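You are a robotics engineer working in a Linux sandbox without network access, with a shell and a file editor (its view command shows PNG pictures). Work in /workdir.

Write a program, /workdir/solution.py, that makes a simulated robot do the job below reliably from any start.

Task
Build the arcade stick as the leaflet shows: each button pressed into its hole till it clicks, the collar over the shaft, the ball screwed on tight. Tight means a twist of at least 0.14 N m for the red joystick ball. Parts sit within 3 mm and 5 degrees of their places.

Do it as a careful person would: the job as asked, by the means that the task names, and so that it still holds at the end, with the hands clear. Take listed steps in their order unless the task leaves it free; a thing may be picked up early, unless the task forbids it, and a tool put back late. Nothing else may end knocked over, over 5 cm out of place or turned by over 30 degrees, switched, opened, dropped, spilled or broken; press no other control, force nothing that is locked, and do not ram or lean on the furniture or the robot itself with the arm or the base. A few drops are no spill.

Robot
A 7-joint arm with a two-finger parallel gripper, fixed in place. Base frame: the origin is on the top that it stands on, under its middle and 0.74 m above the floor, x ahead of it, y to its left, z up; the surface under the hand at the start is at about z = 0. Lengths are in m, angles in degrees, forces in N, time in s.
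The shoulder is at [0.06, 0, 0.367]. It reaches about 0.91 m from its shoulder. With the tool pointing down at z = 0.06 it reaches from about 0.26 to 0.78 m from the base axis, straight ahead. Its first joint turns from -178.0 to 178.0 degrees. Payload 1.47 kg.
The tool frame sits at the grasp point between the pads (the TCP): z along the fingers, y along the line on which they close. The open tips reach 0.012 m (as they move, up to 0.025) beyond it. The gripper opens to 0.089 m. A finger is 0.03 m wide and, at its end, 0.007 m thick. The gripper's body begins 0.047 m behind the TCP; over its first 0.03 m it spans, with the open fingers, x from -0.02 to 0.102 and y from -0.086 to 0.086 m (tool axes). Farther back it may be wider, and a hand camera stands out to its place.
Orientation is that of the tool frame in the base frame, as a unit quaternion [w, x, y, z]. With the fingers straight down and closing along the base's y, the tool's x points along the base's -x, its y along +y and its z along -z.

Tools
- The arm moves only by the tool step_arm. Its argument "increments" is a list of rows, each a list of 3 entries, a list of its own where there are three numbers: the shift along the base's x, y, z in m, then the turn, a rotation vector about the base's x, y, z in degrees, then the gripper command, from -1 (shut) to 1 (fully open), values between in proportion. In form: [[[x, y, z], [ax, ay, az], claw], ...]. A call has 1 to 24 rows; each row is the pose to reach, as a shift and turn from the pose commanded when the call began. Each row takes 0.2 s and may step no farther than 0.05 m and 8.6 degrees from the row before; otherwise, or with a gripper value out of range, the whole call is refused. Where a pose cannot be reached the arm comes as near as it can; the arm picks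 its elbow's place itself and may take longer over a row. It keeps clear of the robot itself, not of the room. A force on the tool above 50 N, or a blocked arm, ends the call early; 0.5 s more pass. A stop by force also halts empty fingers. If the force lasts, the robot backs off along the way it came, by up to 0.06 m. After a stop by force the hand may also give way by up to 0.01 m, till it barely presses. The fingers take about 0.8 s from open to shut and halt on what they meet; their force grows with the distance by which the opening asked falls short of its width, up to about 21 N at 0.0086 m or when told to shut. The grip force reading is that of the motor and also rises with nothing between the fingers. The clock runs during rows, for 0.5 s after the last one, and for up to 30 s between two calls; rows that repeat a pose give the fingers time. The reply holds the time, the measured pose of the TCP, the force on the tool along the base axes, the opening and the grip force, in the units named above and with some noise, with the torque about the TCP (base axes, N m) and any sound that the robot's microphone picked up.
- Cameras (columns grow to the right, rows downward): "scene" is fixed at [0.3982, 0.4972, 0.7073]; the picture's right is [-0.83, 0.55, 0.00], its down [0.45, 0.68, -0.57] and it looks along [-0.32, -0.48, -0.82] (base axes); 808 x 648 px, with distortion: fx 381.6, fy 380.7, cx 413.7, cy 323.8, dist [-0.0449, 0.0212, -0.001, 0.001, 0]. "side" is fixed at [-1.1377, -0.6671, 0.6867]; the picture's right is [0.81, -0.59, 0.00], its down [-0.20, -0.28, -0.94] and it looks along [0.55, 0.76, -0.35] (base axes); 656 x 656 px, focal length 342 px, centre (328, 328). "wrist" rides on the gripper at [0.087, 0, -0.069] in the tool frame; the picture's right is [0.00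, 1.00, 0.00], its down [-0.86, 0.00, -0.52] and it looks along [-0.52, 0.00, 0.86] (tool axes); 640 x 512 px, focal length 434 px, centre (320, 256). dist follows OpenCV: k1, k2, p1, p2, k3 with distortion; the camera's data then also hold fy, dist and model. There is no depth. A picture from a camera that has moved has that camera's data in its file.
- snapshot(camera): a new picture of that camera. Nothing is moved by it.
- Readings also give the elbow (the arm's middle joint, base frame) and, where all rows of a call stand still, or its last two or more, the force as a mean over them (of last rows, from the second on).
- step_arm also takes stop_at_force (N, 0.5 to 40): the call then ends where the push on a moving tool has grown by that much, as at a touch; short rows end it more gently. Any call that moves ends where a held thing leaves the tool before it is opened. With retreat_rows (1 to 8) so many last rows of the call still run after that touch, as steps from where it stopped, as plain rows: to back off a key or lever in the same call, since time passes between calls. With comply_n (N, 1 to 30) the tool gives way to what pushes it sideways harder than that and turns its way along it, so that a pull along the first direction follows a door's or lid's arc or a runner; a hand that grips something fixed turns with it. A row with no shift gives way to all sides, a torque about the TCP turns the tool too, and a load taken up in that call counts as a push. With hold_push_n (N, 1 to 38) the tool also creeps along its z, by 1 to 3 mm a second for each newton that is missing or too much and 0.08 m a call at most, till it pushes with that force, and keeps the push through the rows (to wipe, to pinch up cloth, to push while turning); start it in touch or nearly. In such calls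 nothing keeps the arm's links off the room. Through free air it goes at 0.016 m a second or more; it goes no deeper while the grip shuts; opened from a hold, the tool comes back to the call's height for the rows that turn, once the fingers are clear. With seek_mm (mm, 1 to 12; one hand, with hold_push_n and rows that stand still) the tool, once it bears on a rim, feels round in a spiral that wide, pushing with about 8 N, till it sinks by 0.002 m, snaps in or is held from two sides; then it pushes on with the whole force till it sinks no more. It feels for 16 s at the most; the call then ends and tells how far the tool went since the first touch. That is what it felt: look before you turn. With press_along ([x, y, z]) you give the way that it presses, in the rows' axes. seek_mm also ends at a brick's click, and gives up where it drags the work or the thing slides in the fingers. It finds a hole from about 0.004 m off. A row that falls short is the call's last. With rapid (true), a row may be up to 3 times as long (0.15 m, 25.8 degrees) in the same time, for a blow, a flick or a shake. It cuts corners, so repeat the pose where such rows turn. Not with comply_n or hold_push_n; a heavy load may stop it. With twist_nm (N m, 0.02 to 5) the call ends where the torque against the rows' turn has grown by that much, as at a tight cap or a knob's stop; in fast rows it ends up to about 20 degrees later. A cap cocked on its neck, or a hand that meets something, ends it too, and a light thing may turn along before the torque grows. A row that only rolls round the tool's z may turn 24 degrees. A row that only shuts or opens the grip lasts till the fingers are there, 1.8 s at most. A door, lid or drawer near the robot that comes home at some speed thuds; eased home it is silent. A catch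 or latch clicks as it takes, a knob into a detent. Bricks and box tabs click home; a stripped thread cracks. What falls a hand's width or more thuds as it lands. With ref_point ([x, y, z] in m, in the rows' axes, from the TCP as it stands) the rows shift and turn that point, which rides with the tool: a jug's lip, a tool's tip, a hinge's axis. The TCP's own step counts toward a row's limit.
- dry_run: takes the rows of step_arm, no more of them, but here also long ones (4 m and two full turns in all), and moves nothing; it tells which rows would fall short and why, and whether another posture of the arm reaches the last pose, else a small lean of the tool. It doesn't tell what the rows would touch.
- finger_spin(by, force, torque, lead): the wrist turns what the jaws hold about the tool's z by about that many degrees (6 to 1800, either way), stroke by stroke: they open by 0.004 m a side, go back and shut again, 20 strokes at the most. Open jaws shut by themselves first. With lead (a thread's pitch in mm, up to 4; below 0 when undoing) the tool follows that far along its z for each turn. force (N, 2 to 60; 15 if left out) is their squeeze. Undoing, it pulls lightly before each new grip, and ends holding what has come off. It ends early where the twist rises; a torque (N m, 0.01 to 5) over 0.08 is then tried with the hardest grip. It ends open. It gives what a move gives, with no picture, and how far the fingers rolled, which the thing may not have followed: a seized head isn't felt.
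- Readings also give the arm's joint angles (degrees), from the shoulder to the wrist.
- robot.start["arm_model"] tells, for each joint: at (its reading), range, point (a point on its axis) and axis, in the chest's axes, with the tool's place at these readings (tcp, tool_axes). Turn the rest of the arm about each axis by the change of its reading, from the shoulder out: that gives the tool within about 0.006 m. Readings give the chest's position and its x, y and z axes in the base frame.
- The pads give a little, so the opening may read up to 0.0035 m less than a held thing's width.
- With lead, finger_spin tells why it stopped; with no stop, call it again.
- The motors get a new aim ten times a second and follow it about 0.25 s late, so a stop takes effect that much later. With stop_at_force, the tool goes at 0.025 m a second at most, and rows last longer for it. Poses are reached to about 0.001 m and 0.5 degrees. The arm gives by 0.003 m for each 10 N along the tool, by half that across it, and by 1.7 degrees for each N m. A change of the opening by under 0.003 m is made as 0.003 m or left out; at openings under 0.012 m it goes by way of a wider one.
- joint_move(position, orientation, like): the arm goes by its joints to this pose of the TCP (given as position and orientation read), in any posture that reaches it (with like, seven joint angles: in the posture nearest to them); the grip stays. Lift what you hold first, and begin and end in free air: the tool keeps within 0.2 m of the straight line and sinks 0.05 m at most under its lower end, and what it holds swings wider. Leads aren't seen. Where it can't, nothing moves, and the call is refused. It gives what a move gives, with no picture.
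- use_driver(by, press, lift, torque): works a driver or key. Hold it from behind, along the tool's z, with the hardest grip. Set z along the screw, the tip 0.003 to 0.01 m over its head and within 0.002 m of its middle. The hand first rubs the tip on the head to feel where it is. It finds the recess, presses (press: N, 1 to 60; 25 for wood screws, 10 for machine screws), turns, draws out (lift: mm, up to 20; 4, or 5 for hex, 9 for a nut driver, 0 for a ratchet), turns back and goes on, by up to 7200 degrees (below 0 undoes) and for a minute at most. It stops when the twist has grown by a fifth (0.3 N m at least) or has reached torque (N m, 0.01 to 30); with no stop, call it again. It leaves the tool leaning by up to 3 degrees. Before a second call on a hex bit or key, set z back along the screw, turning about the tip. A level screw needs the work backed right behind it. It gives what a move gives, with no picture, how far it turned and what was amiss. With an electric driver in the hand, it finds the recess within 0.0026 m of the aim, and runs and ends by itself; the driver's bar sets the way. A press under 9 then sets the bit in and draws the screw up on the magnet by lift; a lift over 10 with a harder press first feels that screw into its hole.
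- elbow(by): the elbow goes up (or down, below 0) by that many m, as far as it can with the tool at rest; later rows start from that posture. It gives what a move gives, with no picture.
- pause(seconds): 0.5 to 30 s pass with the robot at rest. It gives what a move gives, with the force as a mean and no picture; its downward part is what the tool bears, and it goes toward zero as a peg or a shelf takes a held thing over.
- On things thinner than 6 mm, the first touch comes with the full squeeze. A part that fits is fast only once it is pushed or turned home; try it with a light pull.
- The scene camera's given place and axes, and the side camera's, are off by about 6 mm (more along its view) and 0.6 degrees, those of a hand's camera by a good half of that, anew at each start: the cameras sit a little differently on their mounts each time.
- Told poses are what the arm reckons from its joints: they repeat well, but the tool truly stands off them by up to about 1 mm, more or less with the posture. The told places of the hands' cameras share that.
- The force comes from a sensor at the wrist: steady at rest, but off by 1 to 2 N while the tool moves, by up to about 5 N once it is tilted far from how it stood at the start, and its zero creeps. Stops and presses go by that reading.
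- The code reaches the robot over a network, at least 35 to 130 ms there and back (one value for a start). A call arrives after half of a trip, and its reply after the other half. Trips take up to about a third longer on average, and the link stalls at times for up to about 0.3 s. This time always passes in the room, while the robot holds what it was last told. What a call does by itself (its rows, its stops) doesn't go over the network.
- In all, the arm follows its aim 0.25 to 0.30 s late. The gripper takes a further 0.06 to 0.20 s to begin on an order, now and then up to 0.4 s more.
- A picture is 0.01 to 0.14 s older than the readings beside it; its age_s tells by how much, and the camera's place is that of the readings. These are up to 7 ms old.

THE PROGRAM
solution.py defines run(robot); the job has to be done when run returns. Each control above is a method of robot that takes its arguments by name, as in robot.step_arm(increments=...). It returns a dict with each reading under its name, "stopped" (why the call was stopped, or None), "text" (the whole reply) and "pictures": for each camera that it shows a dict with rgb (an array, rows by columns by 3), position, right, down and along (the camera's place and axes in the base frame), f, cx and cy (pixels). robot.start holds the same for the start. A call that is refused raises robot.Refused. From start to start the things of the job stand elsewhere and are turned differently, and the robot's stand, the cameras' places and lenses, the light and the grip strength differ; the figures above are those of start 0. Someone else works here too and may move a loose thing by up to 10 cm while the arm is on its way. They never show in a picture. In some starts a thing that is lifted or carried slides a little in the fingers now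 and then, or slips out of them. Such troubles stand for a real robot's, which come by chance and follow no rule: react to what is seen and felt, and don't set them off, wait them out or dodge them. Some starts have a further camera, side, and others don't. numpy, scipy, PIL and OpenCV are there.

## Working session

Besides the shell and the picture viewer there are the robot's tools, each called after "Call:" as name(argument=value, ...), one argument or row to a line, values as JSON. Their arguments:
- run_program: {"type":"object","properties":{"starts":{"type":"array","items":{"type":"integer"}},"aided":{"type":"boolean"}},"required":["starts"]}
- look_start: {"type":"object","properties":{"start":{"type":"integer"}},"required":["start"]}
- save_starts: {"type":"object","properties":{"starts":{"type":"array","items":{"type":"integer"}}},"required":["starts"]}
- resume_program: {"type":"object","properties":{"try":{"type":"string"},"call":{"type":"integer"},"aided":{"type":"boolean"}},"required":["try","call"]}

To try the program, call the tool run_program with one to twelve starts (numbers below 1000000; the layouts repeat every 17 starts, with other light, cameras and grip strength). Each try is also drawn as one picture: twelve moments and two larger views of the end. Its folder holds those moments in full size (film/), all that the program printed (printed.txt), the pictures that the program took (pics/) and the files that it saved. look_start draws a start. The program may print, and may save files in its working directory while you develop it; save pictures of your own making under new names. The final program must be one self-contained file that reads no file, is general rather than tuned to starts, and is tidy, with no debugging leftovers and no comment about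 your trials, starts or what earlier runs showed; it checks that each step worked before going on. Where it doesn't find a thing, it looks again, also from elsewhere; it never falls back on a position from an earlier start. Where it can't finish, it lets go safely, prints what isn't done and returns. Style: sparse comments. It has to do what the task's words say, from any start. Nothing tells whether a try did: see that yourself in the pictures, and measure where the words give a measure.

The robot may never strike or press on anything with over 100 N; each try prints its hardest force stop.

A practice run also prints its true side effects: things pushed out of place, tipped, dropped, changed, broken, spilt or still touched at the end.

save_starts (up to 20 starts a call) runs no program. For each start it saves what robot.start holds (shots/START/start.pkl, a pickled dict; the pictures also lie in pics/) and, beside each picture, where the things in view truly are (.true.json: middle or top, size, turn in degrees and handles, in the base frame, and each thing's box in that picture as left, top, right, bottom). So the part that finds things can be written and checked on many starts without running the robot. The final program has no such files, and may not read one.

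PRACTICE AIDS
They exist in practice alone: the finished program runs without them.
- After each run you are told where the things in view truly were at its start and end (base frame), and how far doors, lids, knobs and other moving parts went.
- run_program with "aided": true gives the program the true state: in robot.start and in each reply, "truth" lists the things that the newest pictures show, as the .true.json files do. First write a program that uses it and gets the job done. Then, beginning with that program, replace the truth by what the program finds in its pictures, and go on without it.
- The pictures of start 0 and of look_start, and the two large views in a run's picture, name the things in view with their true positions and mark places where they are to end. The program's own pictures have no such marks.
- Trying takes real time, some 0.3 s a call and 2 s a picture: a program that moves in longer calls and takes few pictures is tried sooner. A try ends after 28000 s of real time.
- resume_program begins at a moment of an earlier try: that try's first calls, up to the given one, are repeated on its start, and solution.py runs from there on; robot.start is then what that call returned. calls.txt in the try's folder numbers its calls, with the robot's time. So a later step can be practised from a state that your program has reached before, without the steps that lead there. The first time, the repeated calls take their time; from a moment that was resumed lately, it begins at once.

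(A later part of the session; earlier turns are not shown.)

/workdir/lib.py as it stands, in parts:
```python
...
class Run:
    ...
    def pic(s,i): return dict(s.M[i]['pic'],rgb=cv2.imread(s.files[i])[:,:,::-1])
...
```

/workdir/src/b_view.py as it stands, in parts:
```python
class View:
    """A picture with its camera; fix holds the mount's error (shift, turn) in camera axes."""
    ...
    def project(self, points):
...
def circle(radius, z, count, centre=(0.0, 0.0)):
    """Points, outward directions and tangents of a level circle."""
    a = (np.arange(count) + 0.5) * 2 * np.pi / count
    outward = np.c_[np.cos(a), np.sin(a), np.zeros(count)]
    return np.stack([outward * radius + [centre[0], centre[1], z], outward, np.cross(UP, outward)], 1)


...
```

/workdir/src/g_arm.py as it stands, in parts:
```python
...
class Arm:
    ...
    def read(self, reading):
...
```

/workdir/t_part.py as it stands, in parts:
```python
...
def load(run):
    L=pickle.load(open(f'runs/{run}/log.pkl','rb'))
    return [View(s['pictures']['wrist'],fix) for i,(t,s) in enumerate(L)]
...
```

```bash
cd /workdir && python3 - <<'EOF'
exec(open('/workdir/lib.py').read())
a=cv2.imread(sorted(glob.glob('runs/021_start35/film/*'))[0]); R=Run('021_start35')
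i=[k for k,m in enumerate(R.M) if m['n']>458][0]
b=cv2.imread(R.files[i]); c=cv2.imread(sorted(glob.glob('runs/021_start35/pics/*scene*'))[0])
v=View(R.pic([k for k,m in enumerate(R.M) if m['cam']=='scene'][0]))
for z in (0,0.123): cv2.circle(c,tuple(int(x) for x in v.project(np.array([0.693,0.229,z]))),4,(255,0,255),-1)
cv2.imwrite('v/m.jpg',np.hstack([cv2.resize(x,(640,512)) for x in (c,b)]))
names={}
for d in glob.glob('runs/01[2-7]*/meta.pkl')+glob.glob('runs/021*/meta.pkl'):
    for m in pickle.load(open(d,'rb')):
        for t in m['truth'] or []: names[t['name']]=(t['size'],t['centre'][2])
for k,v in names.items(): print(k,v)
EOF
```

```text
Traceback (most recent call last):
  File "<stdin>", line 3, in <module>
IndexError: list index out of range
```

View /workdir/v/m.jpg

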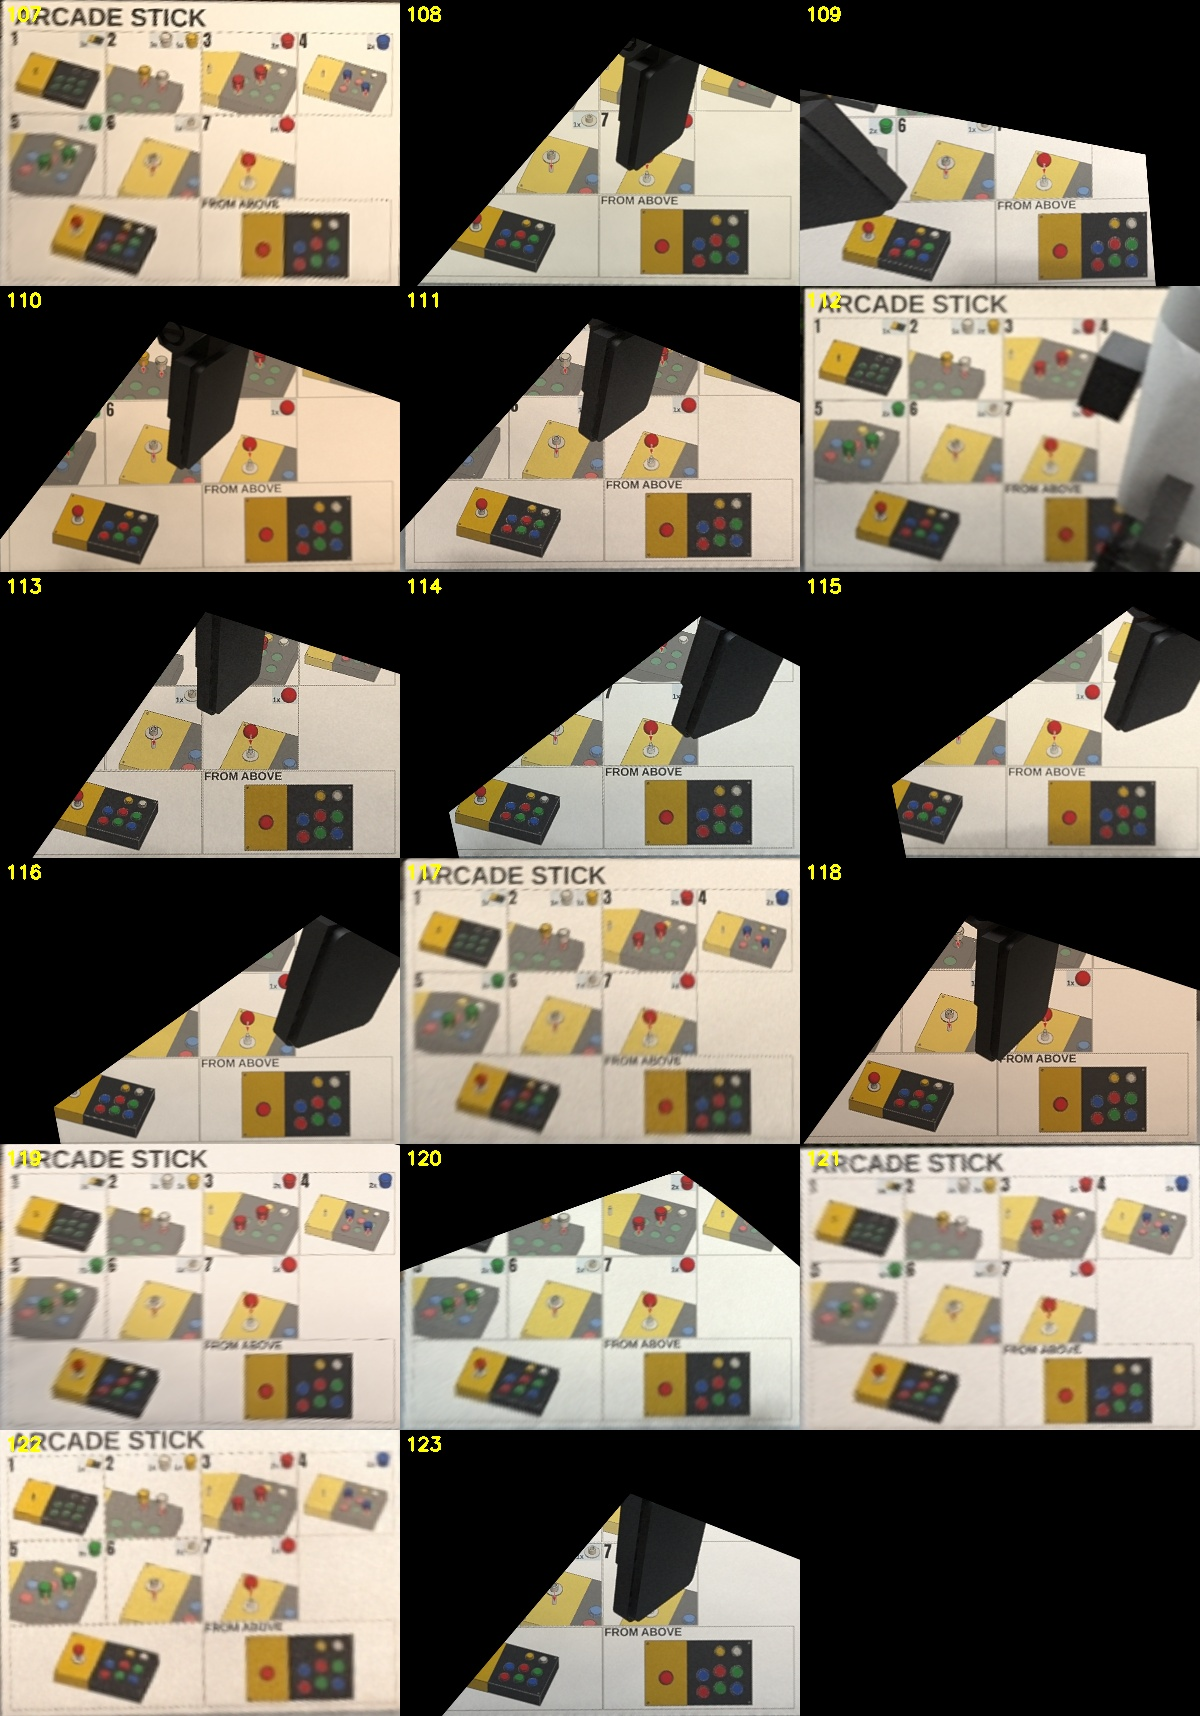

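```bash
cd /workdir && cat build.sh mk.sh && wc -l src/*.py && cat src/a_head.py src/g_arm.py
```

```text
#!/bin/bash
cd /workdir
if [ "$1" = final ]; then cat src/[a-y]_*.py > solution.py; else cat src/[a-z]_*.py > solution.py; fi
python3 -c "import ast;ast.parse(open('solution.py').read())" && wc -l solution.py
#!/bin/bash
cd /workdir; cat src/[a-y]_*.py exp/$1.py src/z_trace.py > solution.py; python3 -c "import ast;ast.parse(open('solution.py').read())"
   86 src/a_head.py
  105 src/b_view.py
  120 src/c_case.py
   97 src/d_part.py
   44 src/e_leaflet.py
   92 src/f_scan.py
  171 src/g_arm.py
  350 src/h_bench.py
  385 src/i_job.py
   69 src/z_trace.py
 1519 total
"""Builds the arcade stick: eight snap-in buttons, the dust collar and the ball top."""
from collections import namedtuple
from contextlib import suppress
from functools import partial
from itertools import product

import cv2
import numpy as np
from scipy.optimize import least_squares
from scipy.spatial.transform import Rotation

UP = np.array([0.0, 0.0, 1.0])
TRAY = 0.005

# Case frame: x from the stick to the buttons, y towards COIN and START.
UNDERSIDE, PANEL = 0.004, 0.049
CASE_HALF = (0.14, 0.085)
YELLOW_END = -0.03
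SHAFT = (-0.085, -0.012)
SHAFT_TOP = 0.082
HEXAGON = 0.0437

# The leaflet's button steps in order: colour, hole, hole radius.
HOLES = [
    ("white", (0.100, 0.056), 0.012), ("yellow", (0.056, 0.056), 0.012),
    ("red", (0.056, 0.004), 0.015), ("red", (0.012, -0.050), 0.015),
    ("blue", (0.012, -0.006), 0.015), ("blue", (0.100, -0.042), 0.015),
    ("green", (0.100, 0.002), 0.015), ("green", (0.056, -0.040), 0.015),
]

# profile: (radius, height) from the foot up. rings: sharp circles on the top as (radius, height, the side
# to which they darken, the least cosine between their outward direction and the eye).
Shape = namedtuple("Shape", "colour radius middle sunk profile rings")
Part = namedtuple("Part", "kind foot axis share")
FLANGE, BUTTON = 0.022, 0.031
SEAT = PANEL - FLANGE


def button_shape(colour, hole):
    body, rim, cap = hole - 0.00025, hole + 0.002, hole - 0.0025
    profile = [(body - 0.0014, 0), (body, 0.0018), (body, FLANGE), (rim, FLANGE), (rim, 0.0249), (cap, 0.0264),
               (cap, 0.029), (0.8 * cap, 0.0297), (0.5 * cap, 0.0305), (0, BUTTON)]
    return Shape(colour, rim, 0.017, 0.024, profile, [(rim, 0.0249, 1, -0.3), (rim - 0.0037, 0.0262, -1, -0.05)])


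SHAPES = {colour: button_shape(colour, radius) for colour, _, radius in HOLES}
SHAPES["collar"] = Shape("white", 0.019, 0.005, 0.002, [(0.019, 0), (0.019, 0.0024), (0.009, 0.0024), (0.0092, 0.016)],
                         [(0.019, 0.0024, 1, -0.35), (0.009, 0.016, 1, 0.15), (0.005, 0.0155, -1, -1),
                          (0.005, 0.0, -1, -1)])
SHAPES["ball"] = Shape("red", 0.0175, 0.0165, 0.0,
                       [(0.0175 * np.sin(a), 0.0165 - 0.0175 * np.cos(a)) for a in np.linspace(0.35, np.pi, 40)], [])


def unit(v):
    v = np.asarray(v, float)
    return v / np.maximum(np.linalg.norm(v, axis=-1, keepdims=True), 1e-12)


def turn(rotvec):
    return Rotation.from_rotvec(rotvec).as_matrix()


def wrap(angle):
    return (angle + np.pi) % (2 * np.pi) - np.pi


def lean(axis):
    """The shortest turn from upright to an axis, as a rotation vector."""
    return unit(np.cross(UP, axis) + [1e-9, 0, 0]) * np.arccos(np.clip(axis[2], -1, 1))


def to_base(pose, points):
    """Points given in a frame (x, y, yaw) that lies on the table, in the base frame."""
    return np.asarray(points, float) @ turn(UP * pose[2]).T + [pose[0], pose[1], 0.0]


def to_local(pose, points):
    return (np.asarray(points, float) - [pose[0], pose[1], 0.0]) @ turn(UP * pose[2])


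def middle(part):
    return part.foot + SHAPES[part.kind].middle * part.axis


def posed(kind, centre, axis, share=0.0):
    return Part(kind, centre - SHAPES[kind].middle * axis, axis, share)


# A stance is the tool's x, y, z, then swing (the hand camera's bearing from straight outwards),
# pitch (camera up) and roll.
SHOULDER = np.array([0.06, 0.0, 0.0])
OPEN = 0.089
TIP = 0.0244
CAMERA = np.array([0.087, 0.0, -0.069])
FLIP = np.diag([1.0, -1.0, -1.0])

# The wrist folds over, to either side, for work close to the base.
Posture = namedtuple("Posture", "like swings farthest")
PLAIN = Posture((0, 10, 0, 140, 0, 30, 0), (-120, 120), 0.70)
POSTURES = [PLAIN, Posture((-50, 20, 60, 145, 150, -30, -150), (-240, 0), 0.55),
            Posture((50, 20, -60, 145, -150, -30, 150), (0, 240), 0.55)]


class Setback(Exception):
    """A step went wrong and may be tried again."""


class OutOfReach(Setback):
    pass


def azimuth(point):
    return np.arctan2(point[1], point[0] - SHOULDER[0])


def radius_of(points):
    return np.hypot(points[..., 0] - SHOULDER[0], points[..., 1])


def at_radius(stance, radius):
    stance = np.array(stance, float)
    stance[:2] = SHOULDER[:2] + radius * unit(stance[:2] - SHOULDER[:2])
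    return stance


def at_height(stance, z):
    return np.r_[stance[:2], z, stance[3:]]


def tool_axes(stance):
    return turn(UP * (azimuth(stance) + stance[3])) @ turn([stance[5], -stance[4], 0.0]) @ FLIP


def stance_for(point, offset, swing, tilt):
    """The stance that brings an offset (tool frame) to a point."""
    position = point - tool_axes([*point, swing, *tilt]) @ offset
    return np.r_[position, swing + wrap(azimuth(point) - azimuth(position)), tilt]


def slant(axis, pitch):
    """How far from upright an axis (tool frame) lies with the tool at this pitch."""
    return np.arccos(np.clip(axis[0] * np.sin(pitch) - axis[2] * np.cos(pitch), -1, 1))


def reach(stance, posture):
    """The least and the greatest distance from the base axis at which a stance can be taken."""
    z, swing, pitch, roll = stance[2:]
    least = np.interp(z, [0.15, 0.2], [0.27, 0.258]) if posture is PLAIN else max(
        np.interp(z, [0.045, 0.09, 0.11, 0.12, 0.14, 0.3], [0.145, 0.157, 0.167, 0.18, 0.205, 0.25]),
        np.interp(abs(np.degrees(wrap(swing))), [40, 60, 90, 120, 180], [0.14, 0.165, 0.185, 0.2, 0.26]))
    gain = 0.24 * (np.sin(pitch) * np.cos(swing) - roll * np.sin(swing))
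    return least + gain, posture.farthest + gain


def in_reach(stance, posture):
    return at_radius(stance, np.clip(radius_of(stance), *reach(stance, posture)))


def resample(path, pace):
    """Stances along a path, at most a row's shift and turn apart, without its first."""
    path = np.array(path)
    steps = np.diff(path, axis=0)
    spin = abs(np.diff(np.unwrap([azimuth(s) for s in path])) + steps[:, 3]) + np.linalg.norm(steps[:, 4:], axis=1)
    rows = np.maximum(np.linalg.norm(steps[:, :3], axis=1) / pace, np.degrees(spin) / 7.5)
    total = np.r_[0, np.cumsum(rows + 1e-9)]
    at = np.linspace(0, total[-1], int(np.ceil(total[-1])) + 1)[1:]
    return list(np.array([np.interp(at, total, column) for column in path.T]).T)


def hand_points(opening):
    """Points on the fingers, the gripper's body, the camera and the wrist (tool frame)."""
    side = opening / 2
    sections = [(TIP, 0.013, side + 0.007), (0.01, 0.015, side + 0.011), (-0.02, 0.018, side + 0.026),
                (-0.047, 0.02, side + 0.042), (-0.08, 0.035, 0.07), (-0.13, 0.05, 0.05), (-0.2, 0.05, 0.05)]
    points = [(x * a, y * b, z) for z, x, y in sections for a in (-1, 0, 1)
              for b in ((-1, 1) if z > -0.03 else (-1, -0.5, 0, 0.5, 1))]
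    points += [(x, y, z) for x, z in ((0.07, -0.08), (0.1, -0.06), (0.117, -0.09), (-0.06, -0.075), (-0.06, -0.12))
               for y in (-0.018, 0.018)]
    return np.array(points)


class Arm:
    def __init__(self, robot):
        self.robot, self.posture, self.opening, self.heard = robot, PLAIN, OPEN, ""
        self.read(robot.start)

    def read(self, reading):
        w, x, y, z = reading["orientation"]
        self.position, self.axes = np.array(reading["position"]), Rotation.from_quat([x, y, z, w]).as_matrix()
        self.width, self.stopped = reading["grip_width"], reading["stopped"]
        self.force, self.torque = np.array(reading["ft_force"]), np.array(reading["wrist_torque"])
        self.heard += "".join(line for line in reading["text"].splitlines() if line.startswith("heard"))
        tilt = lean(-self.axes[:, 2])
        ahead = turn(-tilt) @ self.axes[:, 0]
        heading = np.arctan2(ahead[1], ahead[0])
        roll, pitch, _ = turn(-UP * heading) @ tilt
        roughly = -np.radians(reading["joint angles"][4] + reading["joint angles"][6])
        self.swing = roughly + wrap(heading - azimuth(self.position) - roughly)
        self.stance = np.r_[self.position, self.swing, -pitch, roll]

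    def row(self, shift, rotvec=(0, 0, 0)):
        return [list(map(float, shift)), list(map(float, np.degrees(rotvec))), 2 * self.opening / OPEN - 1]

    def rows(self, stances, position, axes):
        rows, last = [], np.zeros(3)
        for stance in stances:
            short = Rotation.from_matrix(tool_axes(stance) @ axes.T).as_rotvec()
            last = min(short, short - 2 * np.pi * unit(short), key=lambda rotvec: np.linalg.norm(rotvec - last))
            rows.append(self.row(stance[:3] - position, last))
        return rows

    def follow(self, legs, pace=0.04, **options):
        """Goes along legs of stances, pausing between them; tells whether it got to the end."""
        path = [self.stance]
        for leg in legs:
            path += resample([path[-1], *leg], pace)
            path.append(path[-1])
        position, axes = self.position, self.axes
        for first in range(1, len(path), 22):
            part = path[first:first + 22]
            self.read(self.robot.step_arm(increments=self.rows(part, position, axes), **options))
            if self.stopped:
                return False
            position, axes = part[-1][:3], tool_axes(part[-1])
        return np.linalg.norm(self.position - position) < 0.005

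    def can_follow(self, stances):
        picks = np.unique(np.round(np.linspace(0, len(stances) - 1, 24)).astype(int))
        try:
            reply = self.robot.dry_run(increments=self.rows(np.array(stances)[picks], self.position, self.axes))
        except self.robot.Refused:
            return False
        return "fall short" not in reply["text"]

    def shift(self, by, pace=0.01, **options):
        count = int(np.clip(np.ceil(np.linalg.norm(by) / pace), 1, 23))
        rows = [self.row(np.multiply(by, k / count)) for k in (*range(1, count + 1), count)]
        self.read(self.robot.step_arm(increments=rows, **options))
        return not self.stopped

    def grip(self, opening):
        self.opening = opening
        self.read(self.robot.step_arm(increments=[self.row(np.zeros(3))]))

    def jump(self, stance, posture):
        """Goes by the joints; tells whether the arm took that posture."""
        like = np.array(posture.like) + np.degrees([azimuth(stance), 0, 0, 0, 0, 0, -stance[3]])
        x, y, z, w = Rotation.from_matrix(tool_axes(stance)).as_quat()
        try:
            reply = self.robot.joint_move(position=stance[:3].tolist(), orientation=[w, x, y, z],
                                          like=np.clip(like, -170, 170).tolist())
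        except self.robot.Refused:
            return False
        self.read(reply)
        fifth = reply["joint angles"][4]
        self.posture = POSTURES[0 if abs(fifth) < 75 else 1 if fifth > 0 else 2]
        return self.posture is posture
```

```bash
cd /workdir && cat src/h_bench.py
```

```text
HIGH = 0.31
CRUISE = 0.15
SURE = 0.6


class Bench:
    """What is known of the table, and the hand's ways over it."""

    def __init__(self, robot):
        self.robot, self.arm = robot, Arm(robot)
        self.fix = np.zeros(6)
        self.case = self.leaflet = self.held = self.laid = None
        self.parts, self.odd, self.hints, self.tidy, self.misses = [], [], [], [], []
        self.seated, self.fitted, self.fallen = [], [], {}
        self.chosen, self.failed = self.arm.stance, []

    def scene(self):
        return View(self.robot.snapshot(camera="scene")["pictures"]["scene"])

    def look(self):
        arm = self.arm
        view = View(self.robot.snapshot(camera="wrist")["pictures"]["wrist"], self.fix)
        arm.position = arm.stance[:3] = view.told - arm.axes @ CAMERA
        side, tip = arm.width / 2, np.interp(arm.width, [0.035, 0.05, 0.07, OPEN], [TIP, 0.0225, 0.0185, 0.012])
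        for sign in (-1, 1):
            for sections in (((tip + 0.001, 0.014, 0.008), (tip - 0.03, 0.017, 0.012)),
                             ((tip - 0.016, 0.012, 0.016), (tip - 0.045, 0.017, 0.023), (tip - 0.07, 0.02, 0.03))):
                corners = [(x * a, sign * (side + b), z) for z, x, y in sections for a in (-1, 1) for b in (0, y)]
                view.hide(arm.position + np.array(corners) @ arm.axes.T)
        return view

    def on_case(self, place, z):
        return to_base(self.case, [*place, z])

    def behind_case(self, view, point):
        return point[2] < PANEL / 2 and over_case(self.case, view.on_level(view.project(point), PANEL)[0])

    def room(self, points):
        """How far points are from the leaflet, the robot's plate and its column."""
        x, y, z = np.moveaxis(points, -1, 0)
        gaps = [np.maximum.reduce([abs(x + 0.003) - 0.143, abs(y - 0.05) - 0.18, z - 0.102]), radius_of(points) - 0.065]
        if self.leaflet is not None:
            u, v, _ = np.moveaxis(to_local(self.leaflet, points), -1, 0)
            front = z * np.cos(LEAFLET_SLOPE) - v * np.sin(LEAFLET_SLOPE)
            gaps.append(np.maximum.reduce([abs(u) - LEAFLET_HALF, front, z - 0.27, v - 0.3]))
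        return np.minimum.reduce(gaps)

    def hand(self, stance, opening):
        return stance[:3] + hand_points(opening) @ tool_axes(stance).T

    def cost(self, stance, opening, posture, others):
        """Grows as the hand nears something, hangs over unknown ground or winds up its wrist."""
        points = self.hand(stance, opening)
        local = to_local(self.case, points)
        beside = (abs(local[:, :2]) - CASE_HALF).max(1)
        fingertips = hand_points(opening)[:, 2] > 0
        gaps = [np.maximum(beside, points[:, 2] - np.where(fingertips, PANEL, SEAT + BUTTON)), points[:, 2]]
        tops = [(self.on_case(SHAFT, 0.11 if "ball" in self.fitted else SHAFT_TOP), 0.018)]
        for top, radius in tops + [(middle(part) + 0.018 * UP, SHAPES[part.kind].radius) for part in others]:
            gaps.append(np.maximum(np.linalg.norm((points - top)[:, :2], axis=1) - radius, points[:, 2] - top[2]))
        stray = np.min([beside] + [np.linalg.norm((points - spot)[:, :2], axis=1) for spot in self.tidy], axis=0)
        wrist = (posture.like[6] - np.degrees(stance[3])) / 150
        cramped = (posture is PLAIN and stance[2] < 0.15) * max(0, 0.32 - radius_of(stance)) / 0.025
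        tight = sum(2 * max(0, 1 - gap.min() / 0.008) ** 2 for gap in gaps)
        return (4 * max(0, 1 - self.room(points).min() / 0.03) ** 2 + tight + cramped + 0.3 * wrist ** 4
                + 8 * np.max(np.clip(stray - 0.06, 0, 0.06) * (points[:, 2] < 0.125)))

    def options(self, point, offset, opening, tilt=(0, 0), others=()):
        """Stances that bring an offset to a point, as (cost, posture, stance), for each posture."""
        found = []
        for posture in POSTURES:
            for swing in np.radians(np.arange(posture.swings[0], posture.swings[1] + 1, 10)):
                stance = stance_for(point, np.array(offset), swing, tilt)
                least, most = reach(stance, posture)
                if least <= radius_of(stance) <= most:
                    found.append((self.cost(stance, opening, posture, others), posture, stance))
        return found

    def route(self, goal):
        """Up, across and down, high enough to clear the leaflet and far enough from the base."""
        arm = self.arm
        tall = 0.11 if "ball" in self.fitted else SHAFT_TOP
        lowest = tall + 0.012 + (TIP if self.held is None else max(0.037, self.held.foot[2]))
        opening = max(arm.width, arm.opening)
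        wanted = min(0.015, *(self.room(self.hand(s, opening)).min() - 0.003 for s in (arm.stance, goal)))
        for z in [*np.arange(lowest, HIGH, 0.04), HIGH]:
            corners = [arm.stance, *(at_height(s, max(z, s[2])) for s in (arm.stance, goal)), goal]
            legs = [[in_reach(s, arm.posture) for s in resample(pair, 0.012)] for pair in zip(corners, corners[1:])
                    if np.linalg.norm(pair[1] - pair[0]) > 0.003]
            if all(self.room(self.hand(s, opening)).min() > wanted for leg in legs for s in leg):
                break
        return [*legs[:-1], [*legs[-1][:-1], goal]] if legs else [[goal]]

    def is_clear(self, path):
        """Whether the hand stays off the leaflet and the robot, or at least gets no deeper in."""
        gaps = [self.room(self.hand(stance, self.arm.opening)).min() for stance in (self.arm.stance, *path)]
        return gaps[-1] > 0.002 and min(gaps) > min(gaps[0], 0) - 0.003

    def move(self, legs, **options):
        if not self.arm.follow(legs, 0.04 if self.held is None else 0.028, **options):
            raise Setback(f"the hand didn't get there ({self.arm.stopped})")

    def change_posture(self, posture):
        """Takes a posture afresh, by way of the plain one; tells whether that worked."""
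        arm = self.arm
        for step in [posture] if posture is arm.posture or PLAIN in (posture, arm.posture) else [PLAIN, posture]:
            side = sum(step.swings) + sum(arm.posture.swings)
            bearings = np.clip(azimuth(arm.position), -0.9, 0.9) + np.radians(np.arange(-60, 61, 15))
            spots = [np.r_[SHOULDER + [0.27 * np.cos(a), 0.27 * np.sin(a), 0.23], np.sign(side) * np.pi / 2, 0, 0]
                     for a in bearings]
            spots.sort(key=lambda s: 0.1 * np.linalg.norm(s[:3] - arm.position) - min(self.room(s[:3]), 0.2))
            for spot in spots[:3]:
                self.move(self.route(spot))
                if arm.jump(spot, step):
                    break
            else:
                return False
        return True

    def approach(self, options, height):
        """Goes to a height above the best of the options that the arm can take, and returns that stance."""
        arm = self.arm

        def effort(option):
            cost, posture, stance = option
            failures = sum(np.linalg.norm((stance - other) * [20, 20, 20, 1, 2, 2]) < 0.5 for other in self.failed)
            return cost + 0.5 * failures + (0.04 * abs(stance[3] - arm.swing) if posture is arm.posture else 0.6)

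        # The posture can only be changed with an empty hand.
        options = sorted((option for option in options if self.held is None or option[1] is arm.posture), key=effort)
        options = [option for option in options if option[0] < options[0][0] + 4]
        for posture in dict.fromkeys(option[1] for option in options):
            for afresh in [False] * (posture is arm.posture) + [True] * (self.held is None):
                if afresh and not self.change_posture(posture):
                    continue
                stances = [stance for _, way, stance in options if way is posture]
                for rank in np.unique(np.geomspace(1, len(stances), 12).astype(int)):
                    stance = stances[rank - 1]
                    above = at_height(stance, max(height, stance[2]))
                    while above[2] > stance[2] + 0.004 and reach(above, posture)[0] > radius_of(above):
                        above[2] -= 0.004
                    legs = self.route(above)
                    path = [*sum(legs, []), stance]
                    if self.is_clear(path) and arm.can_follow(path):
                        self.chosen = stance
                        self.move(legs)
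                        return stance
        raise OutOfReach("the place is out of reach")

    def view_of(self, point, height, side=None):
        """A wrist picture of a point from about this height and, if given, with about this swing."""
        options = []
        for posture in POSTURES if height < 0.2 or self.held is not None else [PLAIN]:
            for swing in np.radians(np.arange(posture.swings[0], posture.swings[1] + 1, 15)):
                if side is None or abs(wrap(swing - side)) < (0.6 if height < 0.2 else 0.1):
                    stance = in_reach(np.r_[point[:2], height, swing, 0, 0], posture)
                    x, y, z = (point - stance[:3]) @ tool_axes(stance) - CAMERA
                    aside = np.hypot(np.arctan2(-x, z) - 0.42, 0.7 * y / np.hypot(x, z))
                    options.append((self.cost(stance, OPEN, posture, []) + 8 * aside ** 2, posture, stance))
        self.approach(options, height)
        return self.look()

    def views_round(self, point):
        """Near pictures of a point from three sides."""
        self.arm.opening, views = OPEN, []
        for side in sorted((-2.1, 0, 2.1), key=lambda side: abs(wrap(side - self.arm.swing))):
            with suppress(OutOfReach):
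                views.append(self.view_of(point, max(0.135, point[2] + 0.09), side))
        return views

    def find_case(self, view):
        """Looks for the case where it was and, short of a clear match, anywhere in the picture."""
        pose, _, share = fit_case([view], self.case, self.seated)
        if share < 0.75:
            other, _, rival = fit_case([view], search_case(view)[0], self.seated)
            pose, share = (other, rival) if rival > share + 0.03 else (pose, share)
        if share > 0.55:
            self.case = pose
        return share > 0.55

    def case_spots(self):
        """Places to look at for the case: where the scene camera shows it, then all round."""
        pose, score = search_case(self.scene())
        spots = [SHOULDER + [0.34 * np.cos(a), 0.34 * np.sin(a), PANEL] for a in (0.0, 0.7, -0.7, 1.4, -1.4)]
        return [np.r_[pose[:2], PANEL]] * (score > 0.7) + spots

    def regain_case(self):
        if self.find_case(self.view_of(self.on_case((0, 0), PANEL), 0.19)):
            return
        if not any(self.find_case(self.view_of(spot, HIGH)) for spot in self.case_spots()):
            raise Setback("the case is nowhere to be seen")

    def survey(self):
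        """Finds the case and the leaflet, and learns how the hand camera sits on its mount."""
        arm = self.arm
        arm.follow([[at_height(at_radius(arm.stance, 0.33), max(arm.position[2], 0.33))]])
        spots = self.case_spots()
        self.case = np.r_[spots[0][:2], 0.0]
        arm.jump(np.r_[at_radius(spots[0], 0.34)[:2], 0.33, np.copysign(np.pi / 2, arm.swing), 0, 0], PLAIN)
        for _ in range(len(spots)):
            views = [self.view_of(spots.pop(0), HIGH, np.copysign(np.pi / 2, arm.swing))]
            arm.jump(arm.stance * [1, 1, 1, -1, 0, 0], PLAIN)
            views.append(self.look())
            (pose, score), (other, _) = sorted(map(search_case, views), key=lambda found: -found[1])
            if score < 0.7:
                continue
            spots.insert(0, np.r_[pose[:2], PANEL])
            if np.linalg.norm((other - pose)[:2]) < 0.03:
                pose[:2] = (pose + other)[:2] / 2
            pose, fix, share = fit_case(views, pose, self.seated, self.fix)
            if share < 0.6:
                continue
            self.case, self.fix = pose, fix
            self.leaflet, score = search_leaflet([self.scene(), *views], pose)
            if score < 0.3:
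                self.leaflet = np.r_[self.on_case((0, CASE_HALF[1] + 0.02), 0)[:2], pose[2]]
            for view in views:
                self.add_hints(view)
            views += [self.view_of(self.on_case(place, PANEL), 0.17) for place in (SHAFT, HOLES[2][1])]
            pose, fix, share = fit_case(views, pose, self.seated, fix)
            if share > 0.6:
                self.case, self.fix = pose, fix
                return
        raise Setback("the case is nowhere to be seen")

    def built_in(self, point, holes=None):
        places = [HOLES[i][1] for i in holes or self.seated] + [SHAFT] * bool(self.fitted)
        return any(np.linalg.norm(to_local(self.case, point)[:2] - place) < 0.018 for place in places)

    def loose_blobs(self, view, centre, half):
        """Spots of colour that are neither printed on the leaflet nor already built in."""
        u, w = np.array([[-1, 1, 1, -1], [0, 0, 1, 1]])
        board = to_base(self.leaflet, on_leaflet(u * (LEAFLET_HALF + 0.005), w * (LEAFLET_SLANT + 0.01) - 0.005))
        rim = np.concatenate([np.linspace(board[i - 1], board[i], 30) for i in range(4)])
        rim = rim[(rim - view.eye) @ view.axes[:, 2] > 0.05]
        if len(rim) > 2:
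            view.hide(rim)
        # A green circuit board shows through the open holes.
        holes = {} if "green" in self.fallen else {"green": range(len(HOLES))}
        return [(colour, pixel, contrast) for colour, pixel, contrast in blobs(view, centre, half)
                if not self.built_in(view.on_level(pixel, PANEL + 0.003)[0], holes.get(colour))]

    def add_hints(self, view):
        for colour, pixel, contrast in self.loose_blobs(view, self.case, 0.6):
            spot = view.on_level(pixel, 0.022)[0]
            odds = contrast - max(0, np.linalg.norm(spot[:2] - self.case[:2]) - 0.35)
            if 0.12 < radius_of(spot) < 0.85 and abs(azimuth(spot)) < 1.9 and odds > 0 and self.room(spot) > 0:
                self.hints.append((odds * (0.3 if over_case(self.case, spot, 0.02) else 1), colour, spot))

    def scan(self, view):
        """Renews from a near view the lists of upright parts and of spots that match none."""
        def shown(point):
            return view.sees(view.project(point + 0.02 * circle(1, 0, 6)[:, 0])).all() and view.scale(point) > 1400

        def gone(old):
            return shown(middle(old)) or any(np.linalg.norm(middle(old) - middle(new)) < 0.025 for new in parts + odd)

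        parts, odd = [], []
        for colour, pixel, contrast in self.loose_blobs(view, self.arm.position, 0.3):
            level = PANEL if over_case(self.case, view.on_level(pixel, PANEL + 0.012)[0]) else TRAY
            spot = view.on_level(pixel, level + 0.014)[0]
            if view.scale(spot) > 1100:
                part = identify(view, colour, pixel, level)
                if part.share > SURE:
                    parts.append(part)
                elif contrast > 0.4 or level == TRAY:
                    odd.append(posed(colour, spot, UP, contrast))
        self.parts = parts + [old for old in self.parts if not gone(old)]
        self.odd = odd + [old for old in self.odd if not gone(old)]
        self.hints = [hint for hint in self.hints if not shown(hint[2])]
        self.tidy += [part.foot for part in parts if abs(part.foot[2] - TRAY) < 0.0025]

    def inspect(self, point):
        with suppress(OutOfReach):
            self.scan(self.view_of(point, 0.19))

    def examine(self, guess):
        """Tells from three sides which part, if any, lies about there, and which way up."""
        near, colour = middle(guess), SHAPES[guess.kind].colour
        views = self.views_round(near)
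        for view in views:
            self.scan(view)
            if not over_case(self.case, near):
                view.hide([self.on_case(np.multiply(CASE_HALF, k), PANEL) for k in product((-1, 1), repeat=2)])
        loose = {"ball", "collar", *(hole[0] for i, hole in enumerate(HOLES) if i not in self.seated)}
        fits = [any_pose(views, kind, near) for kind in sorted(loose) if views and SHAPES[kind].colour == colour]
        part = max(fits, key=lambda part: part.share, default=None)
        if part is None or part.share < 0.53 or self.built_in(middle(part)):
            return None
        if part.kind == "ball":
            centre, axis = middle(part), ball_axis(views, middle(part))
            if axis is None and self.laid and np.linalg.norm(centre - middle(self.laid)) < 0.04:
                # With its hole out of sight, the ball lies as it was put down, turned by the way it has rolled.
                axis = turn(np.cross(UP, centre - middle(self.laid)) / SHAPES["ball"].radius) @ self.laid.axis
            part = posed("ball", centre, UP if axis is None else axis, part.share)
        self.forget(part)
        self.parts.append(part)
        return part

    def forget(self, part):
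        self.parts, self.odd = ([other for other in known if np.linalg.norm(middle(other) - middle(part)) > 0.02]
                                for known in (self.parts, self.odd))

    def nearness(self, kind, spot):
        return np.exp(-np.linalg.norm((spot - self.fallen.get(kind, spot))[:2]) / 0.2)

    def odds(self, kind, guess):
        """How much it is worth examining a guess for a fallen part; what lies on the case comes first."""
        colour, spot = SHAPES[kind].colour, middle(guess)
        if SHAPES[guess.kind].colour != colour or self.built_in(spot) or self.room(spot) < 0:
            return 0.0
        misses = sum(other == kind and np.linalg.norm(spot - place) < 0.02 for other, place in self.misses)
        return (guess.share * self.nearness(kind, spot) * 0.1 ** misses * (1 if guess.kind in (kind, colour) else 0.3)
                * (20 if over_case(self.case, spot) else 1))

    def search(self, kind):
        """Looks for a part in ever more places, and yields before and after each look."""
        near = [(-0.26, 0), (0.26, 0), (0, 0)]
        wide = [(x, y) for y in (-0.17, 0.08) for x in (-0.2, 0.2, 0, -0.4, 0.4)]
        yield
        for places in ([], near, wide):
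            if places:
                self.add_hints(self.scene())
            for place in [None, *places]:
                if place:
                    yield self.inspect(self.on_case(place, TRAY))
                for _ in range(3):
                    hints = [hint for hint in self.hints if hint[1] == SHAPES[kind].colour]
                    if hints:
                        best = max(hints, key=lambda hint: hint[0] * self.nearness(kind, hint[2]))
                        self.hints = [hint for hint in self.hints if hint is not best]
                        yield self.inspect(best[2])

    def find(self, kind):
        """A loose part of a kind. Once one has fallen, none is trusted to stand until it has been examined."""
        for _ in self.search(kind):
            parts = [part for part in self.parts if part.kind == kind and not self.built_in(part.foot)]
            if parts and kind not in self.fallen:
                return min(parts, key=lambda part: radius_of(part.foot))
            for _ in range(2 * (kind in self.fallen)):
                guess = max(self.parts + self.odd, key=partial(self.odds, kind), default=None)
                if guess and self.odds(kind, guess) > 0.02:
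                    part = self.examine(guess)
                    if part and part.kind == kind:
                        return part
                    self.misses.append((kind, middle(guess)))
        self.fallen.setdefault(kind, self.on_case((0, 0), 0))
        raise Setback(f"the {kind} part is nowhere to be seen")
```

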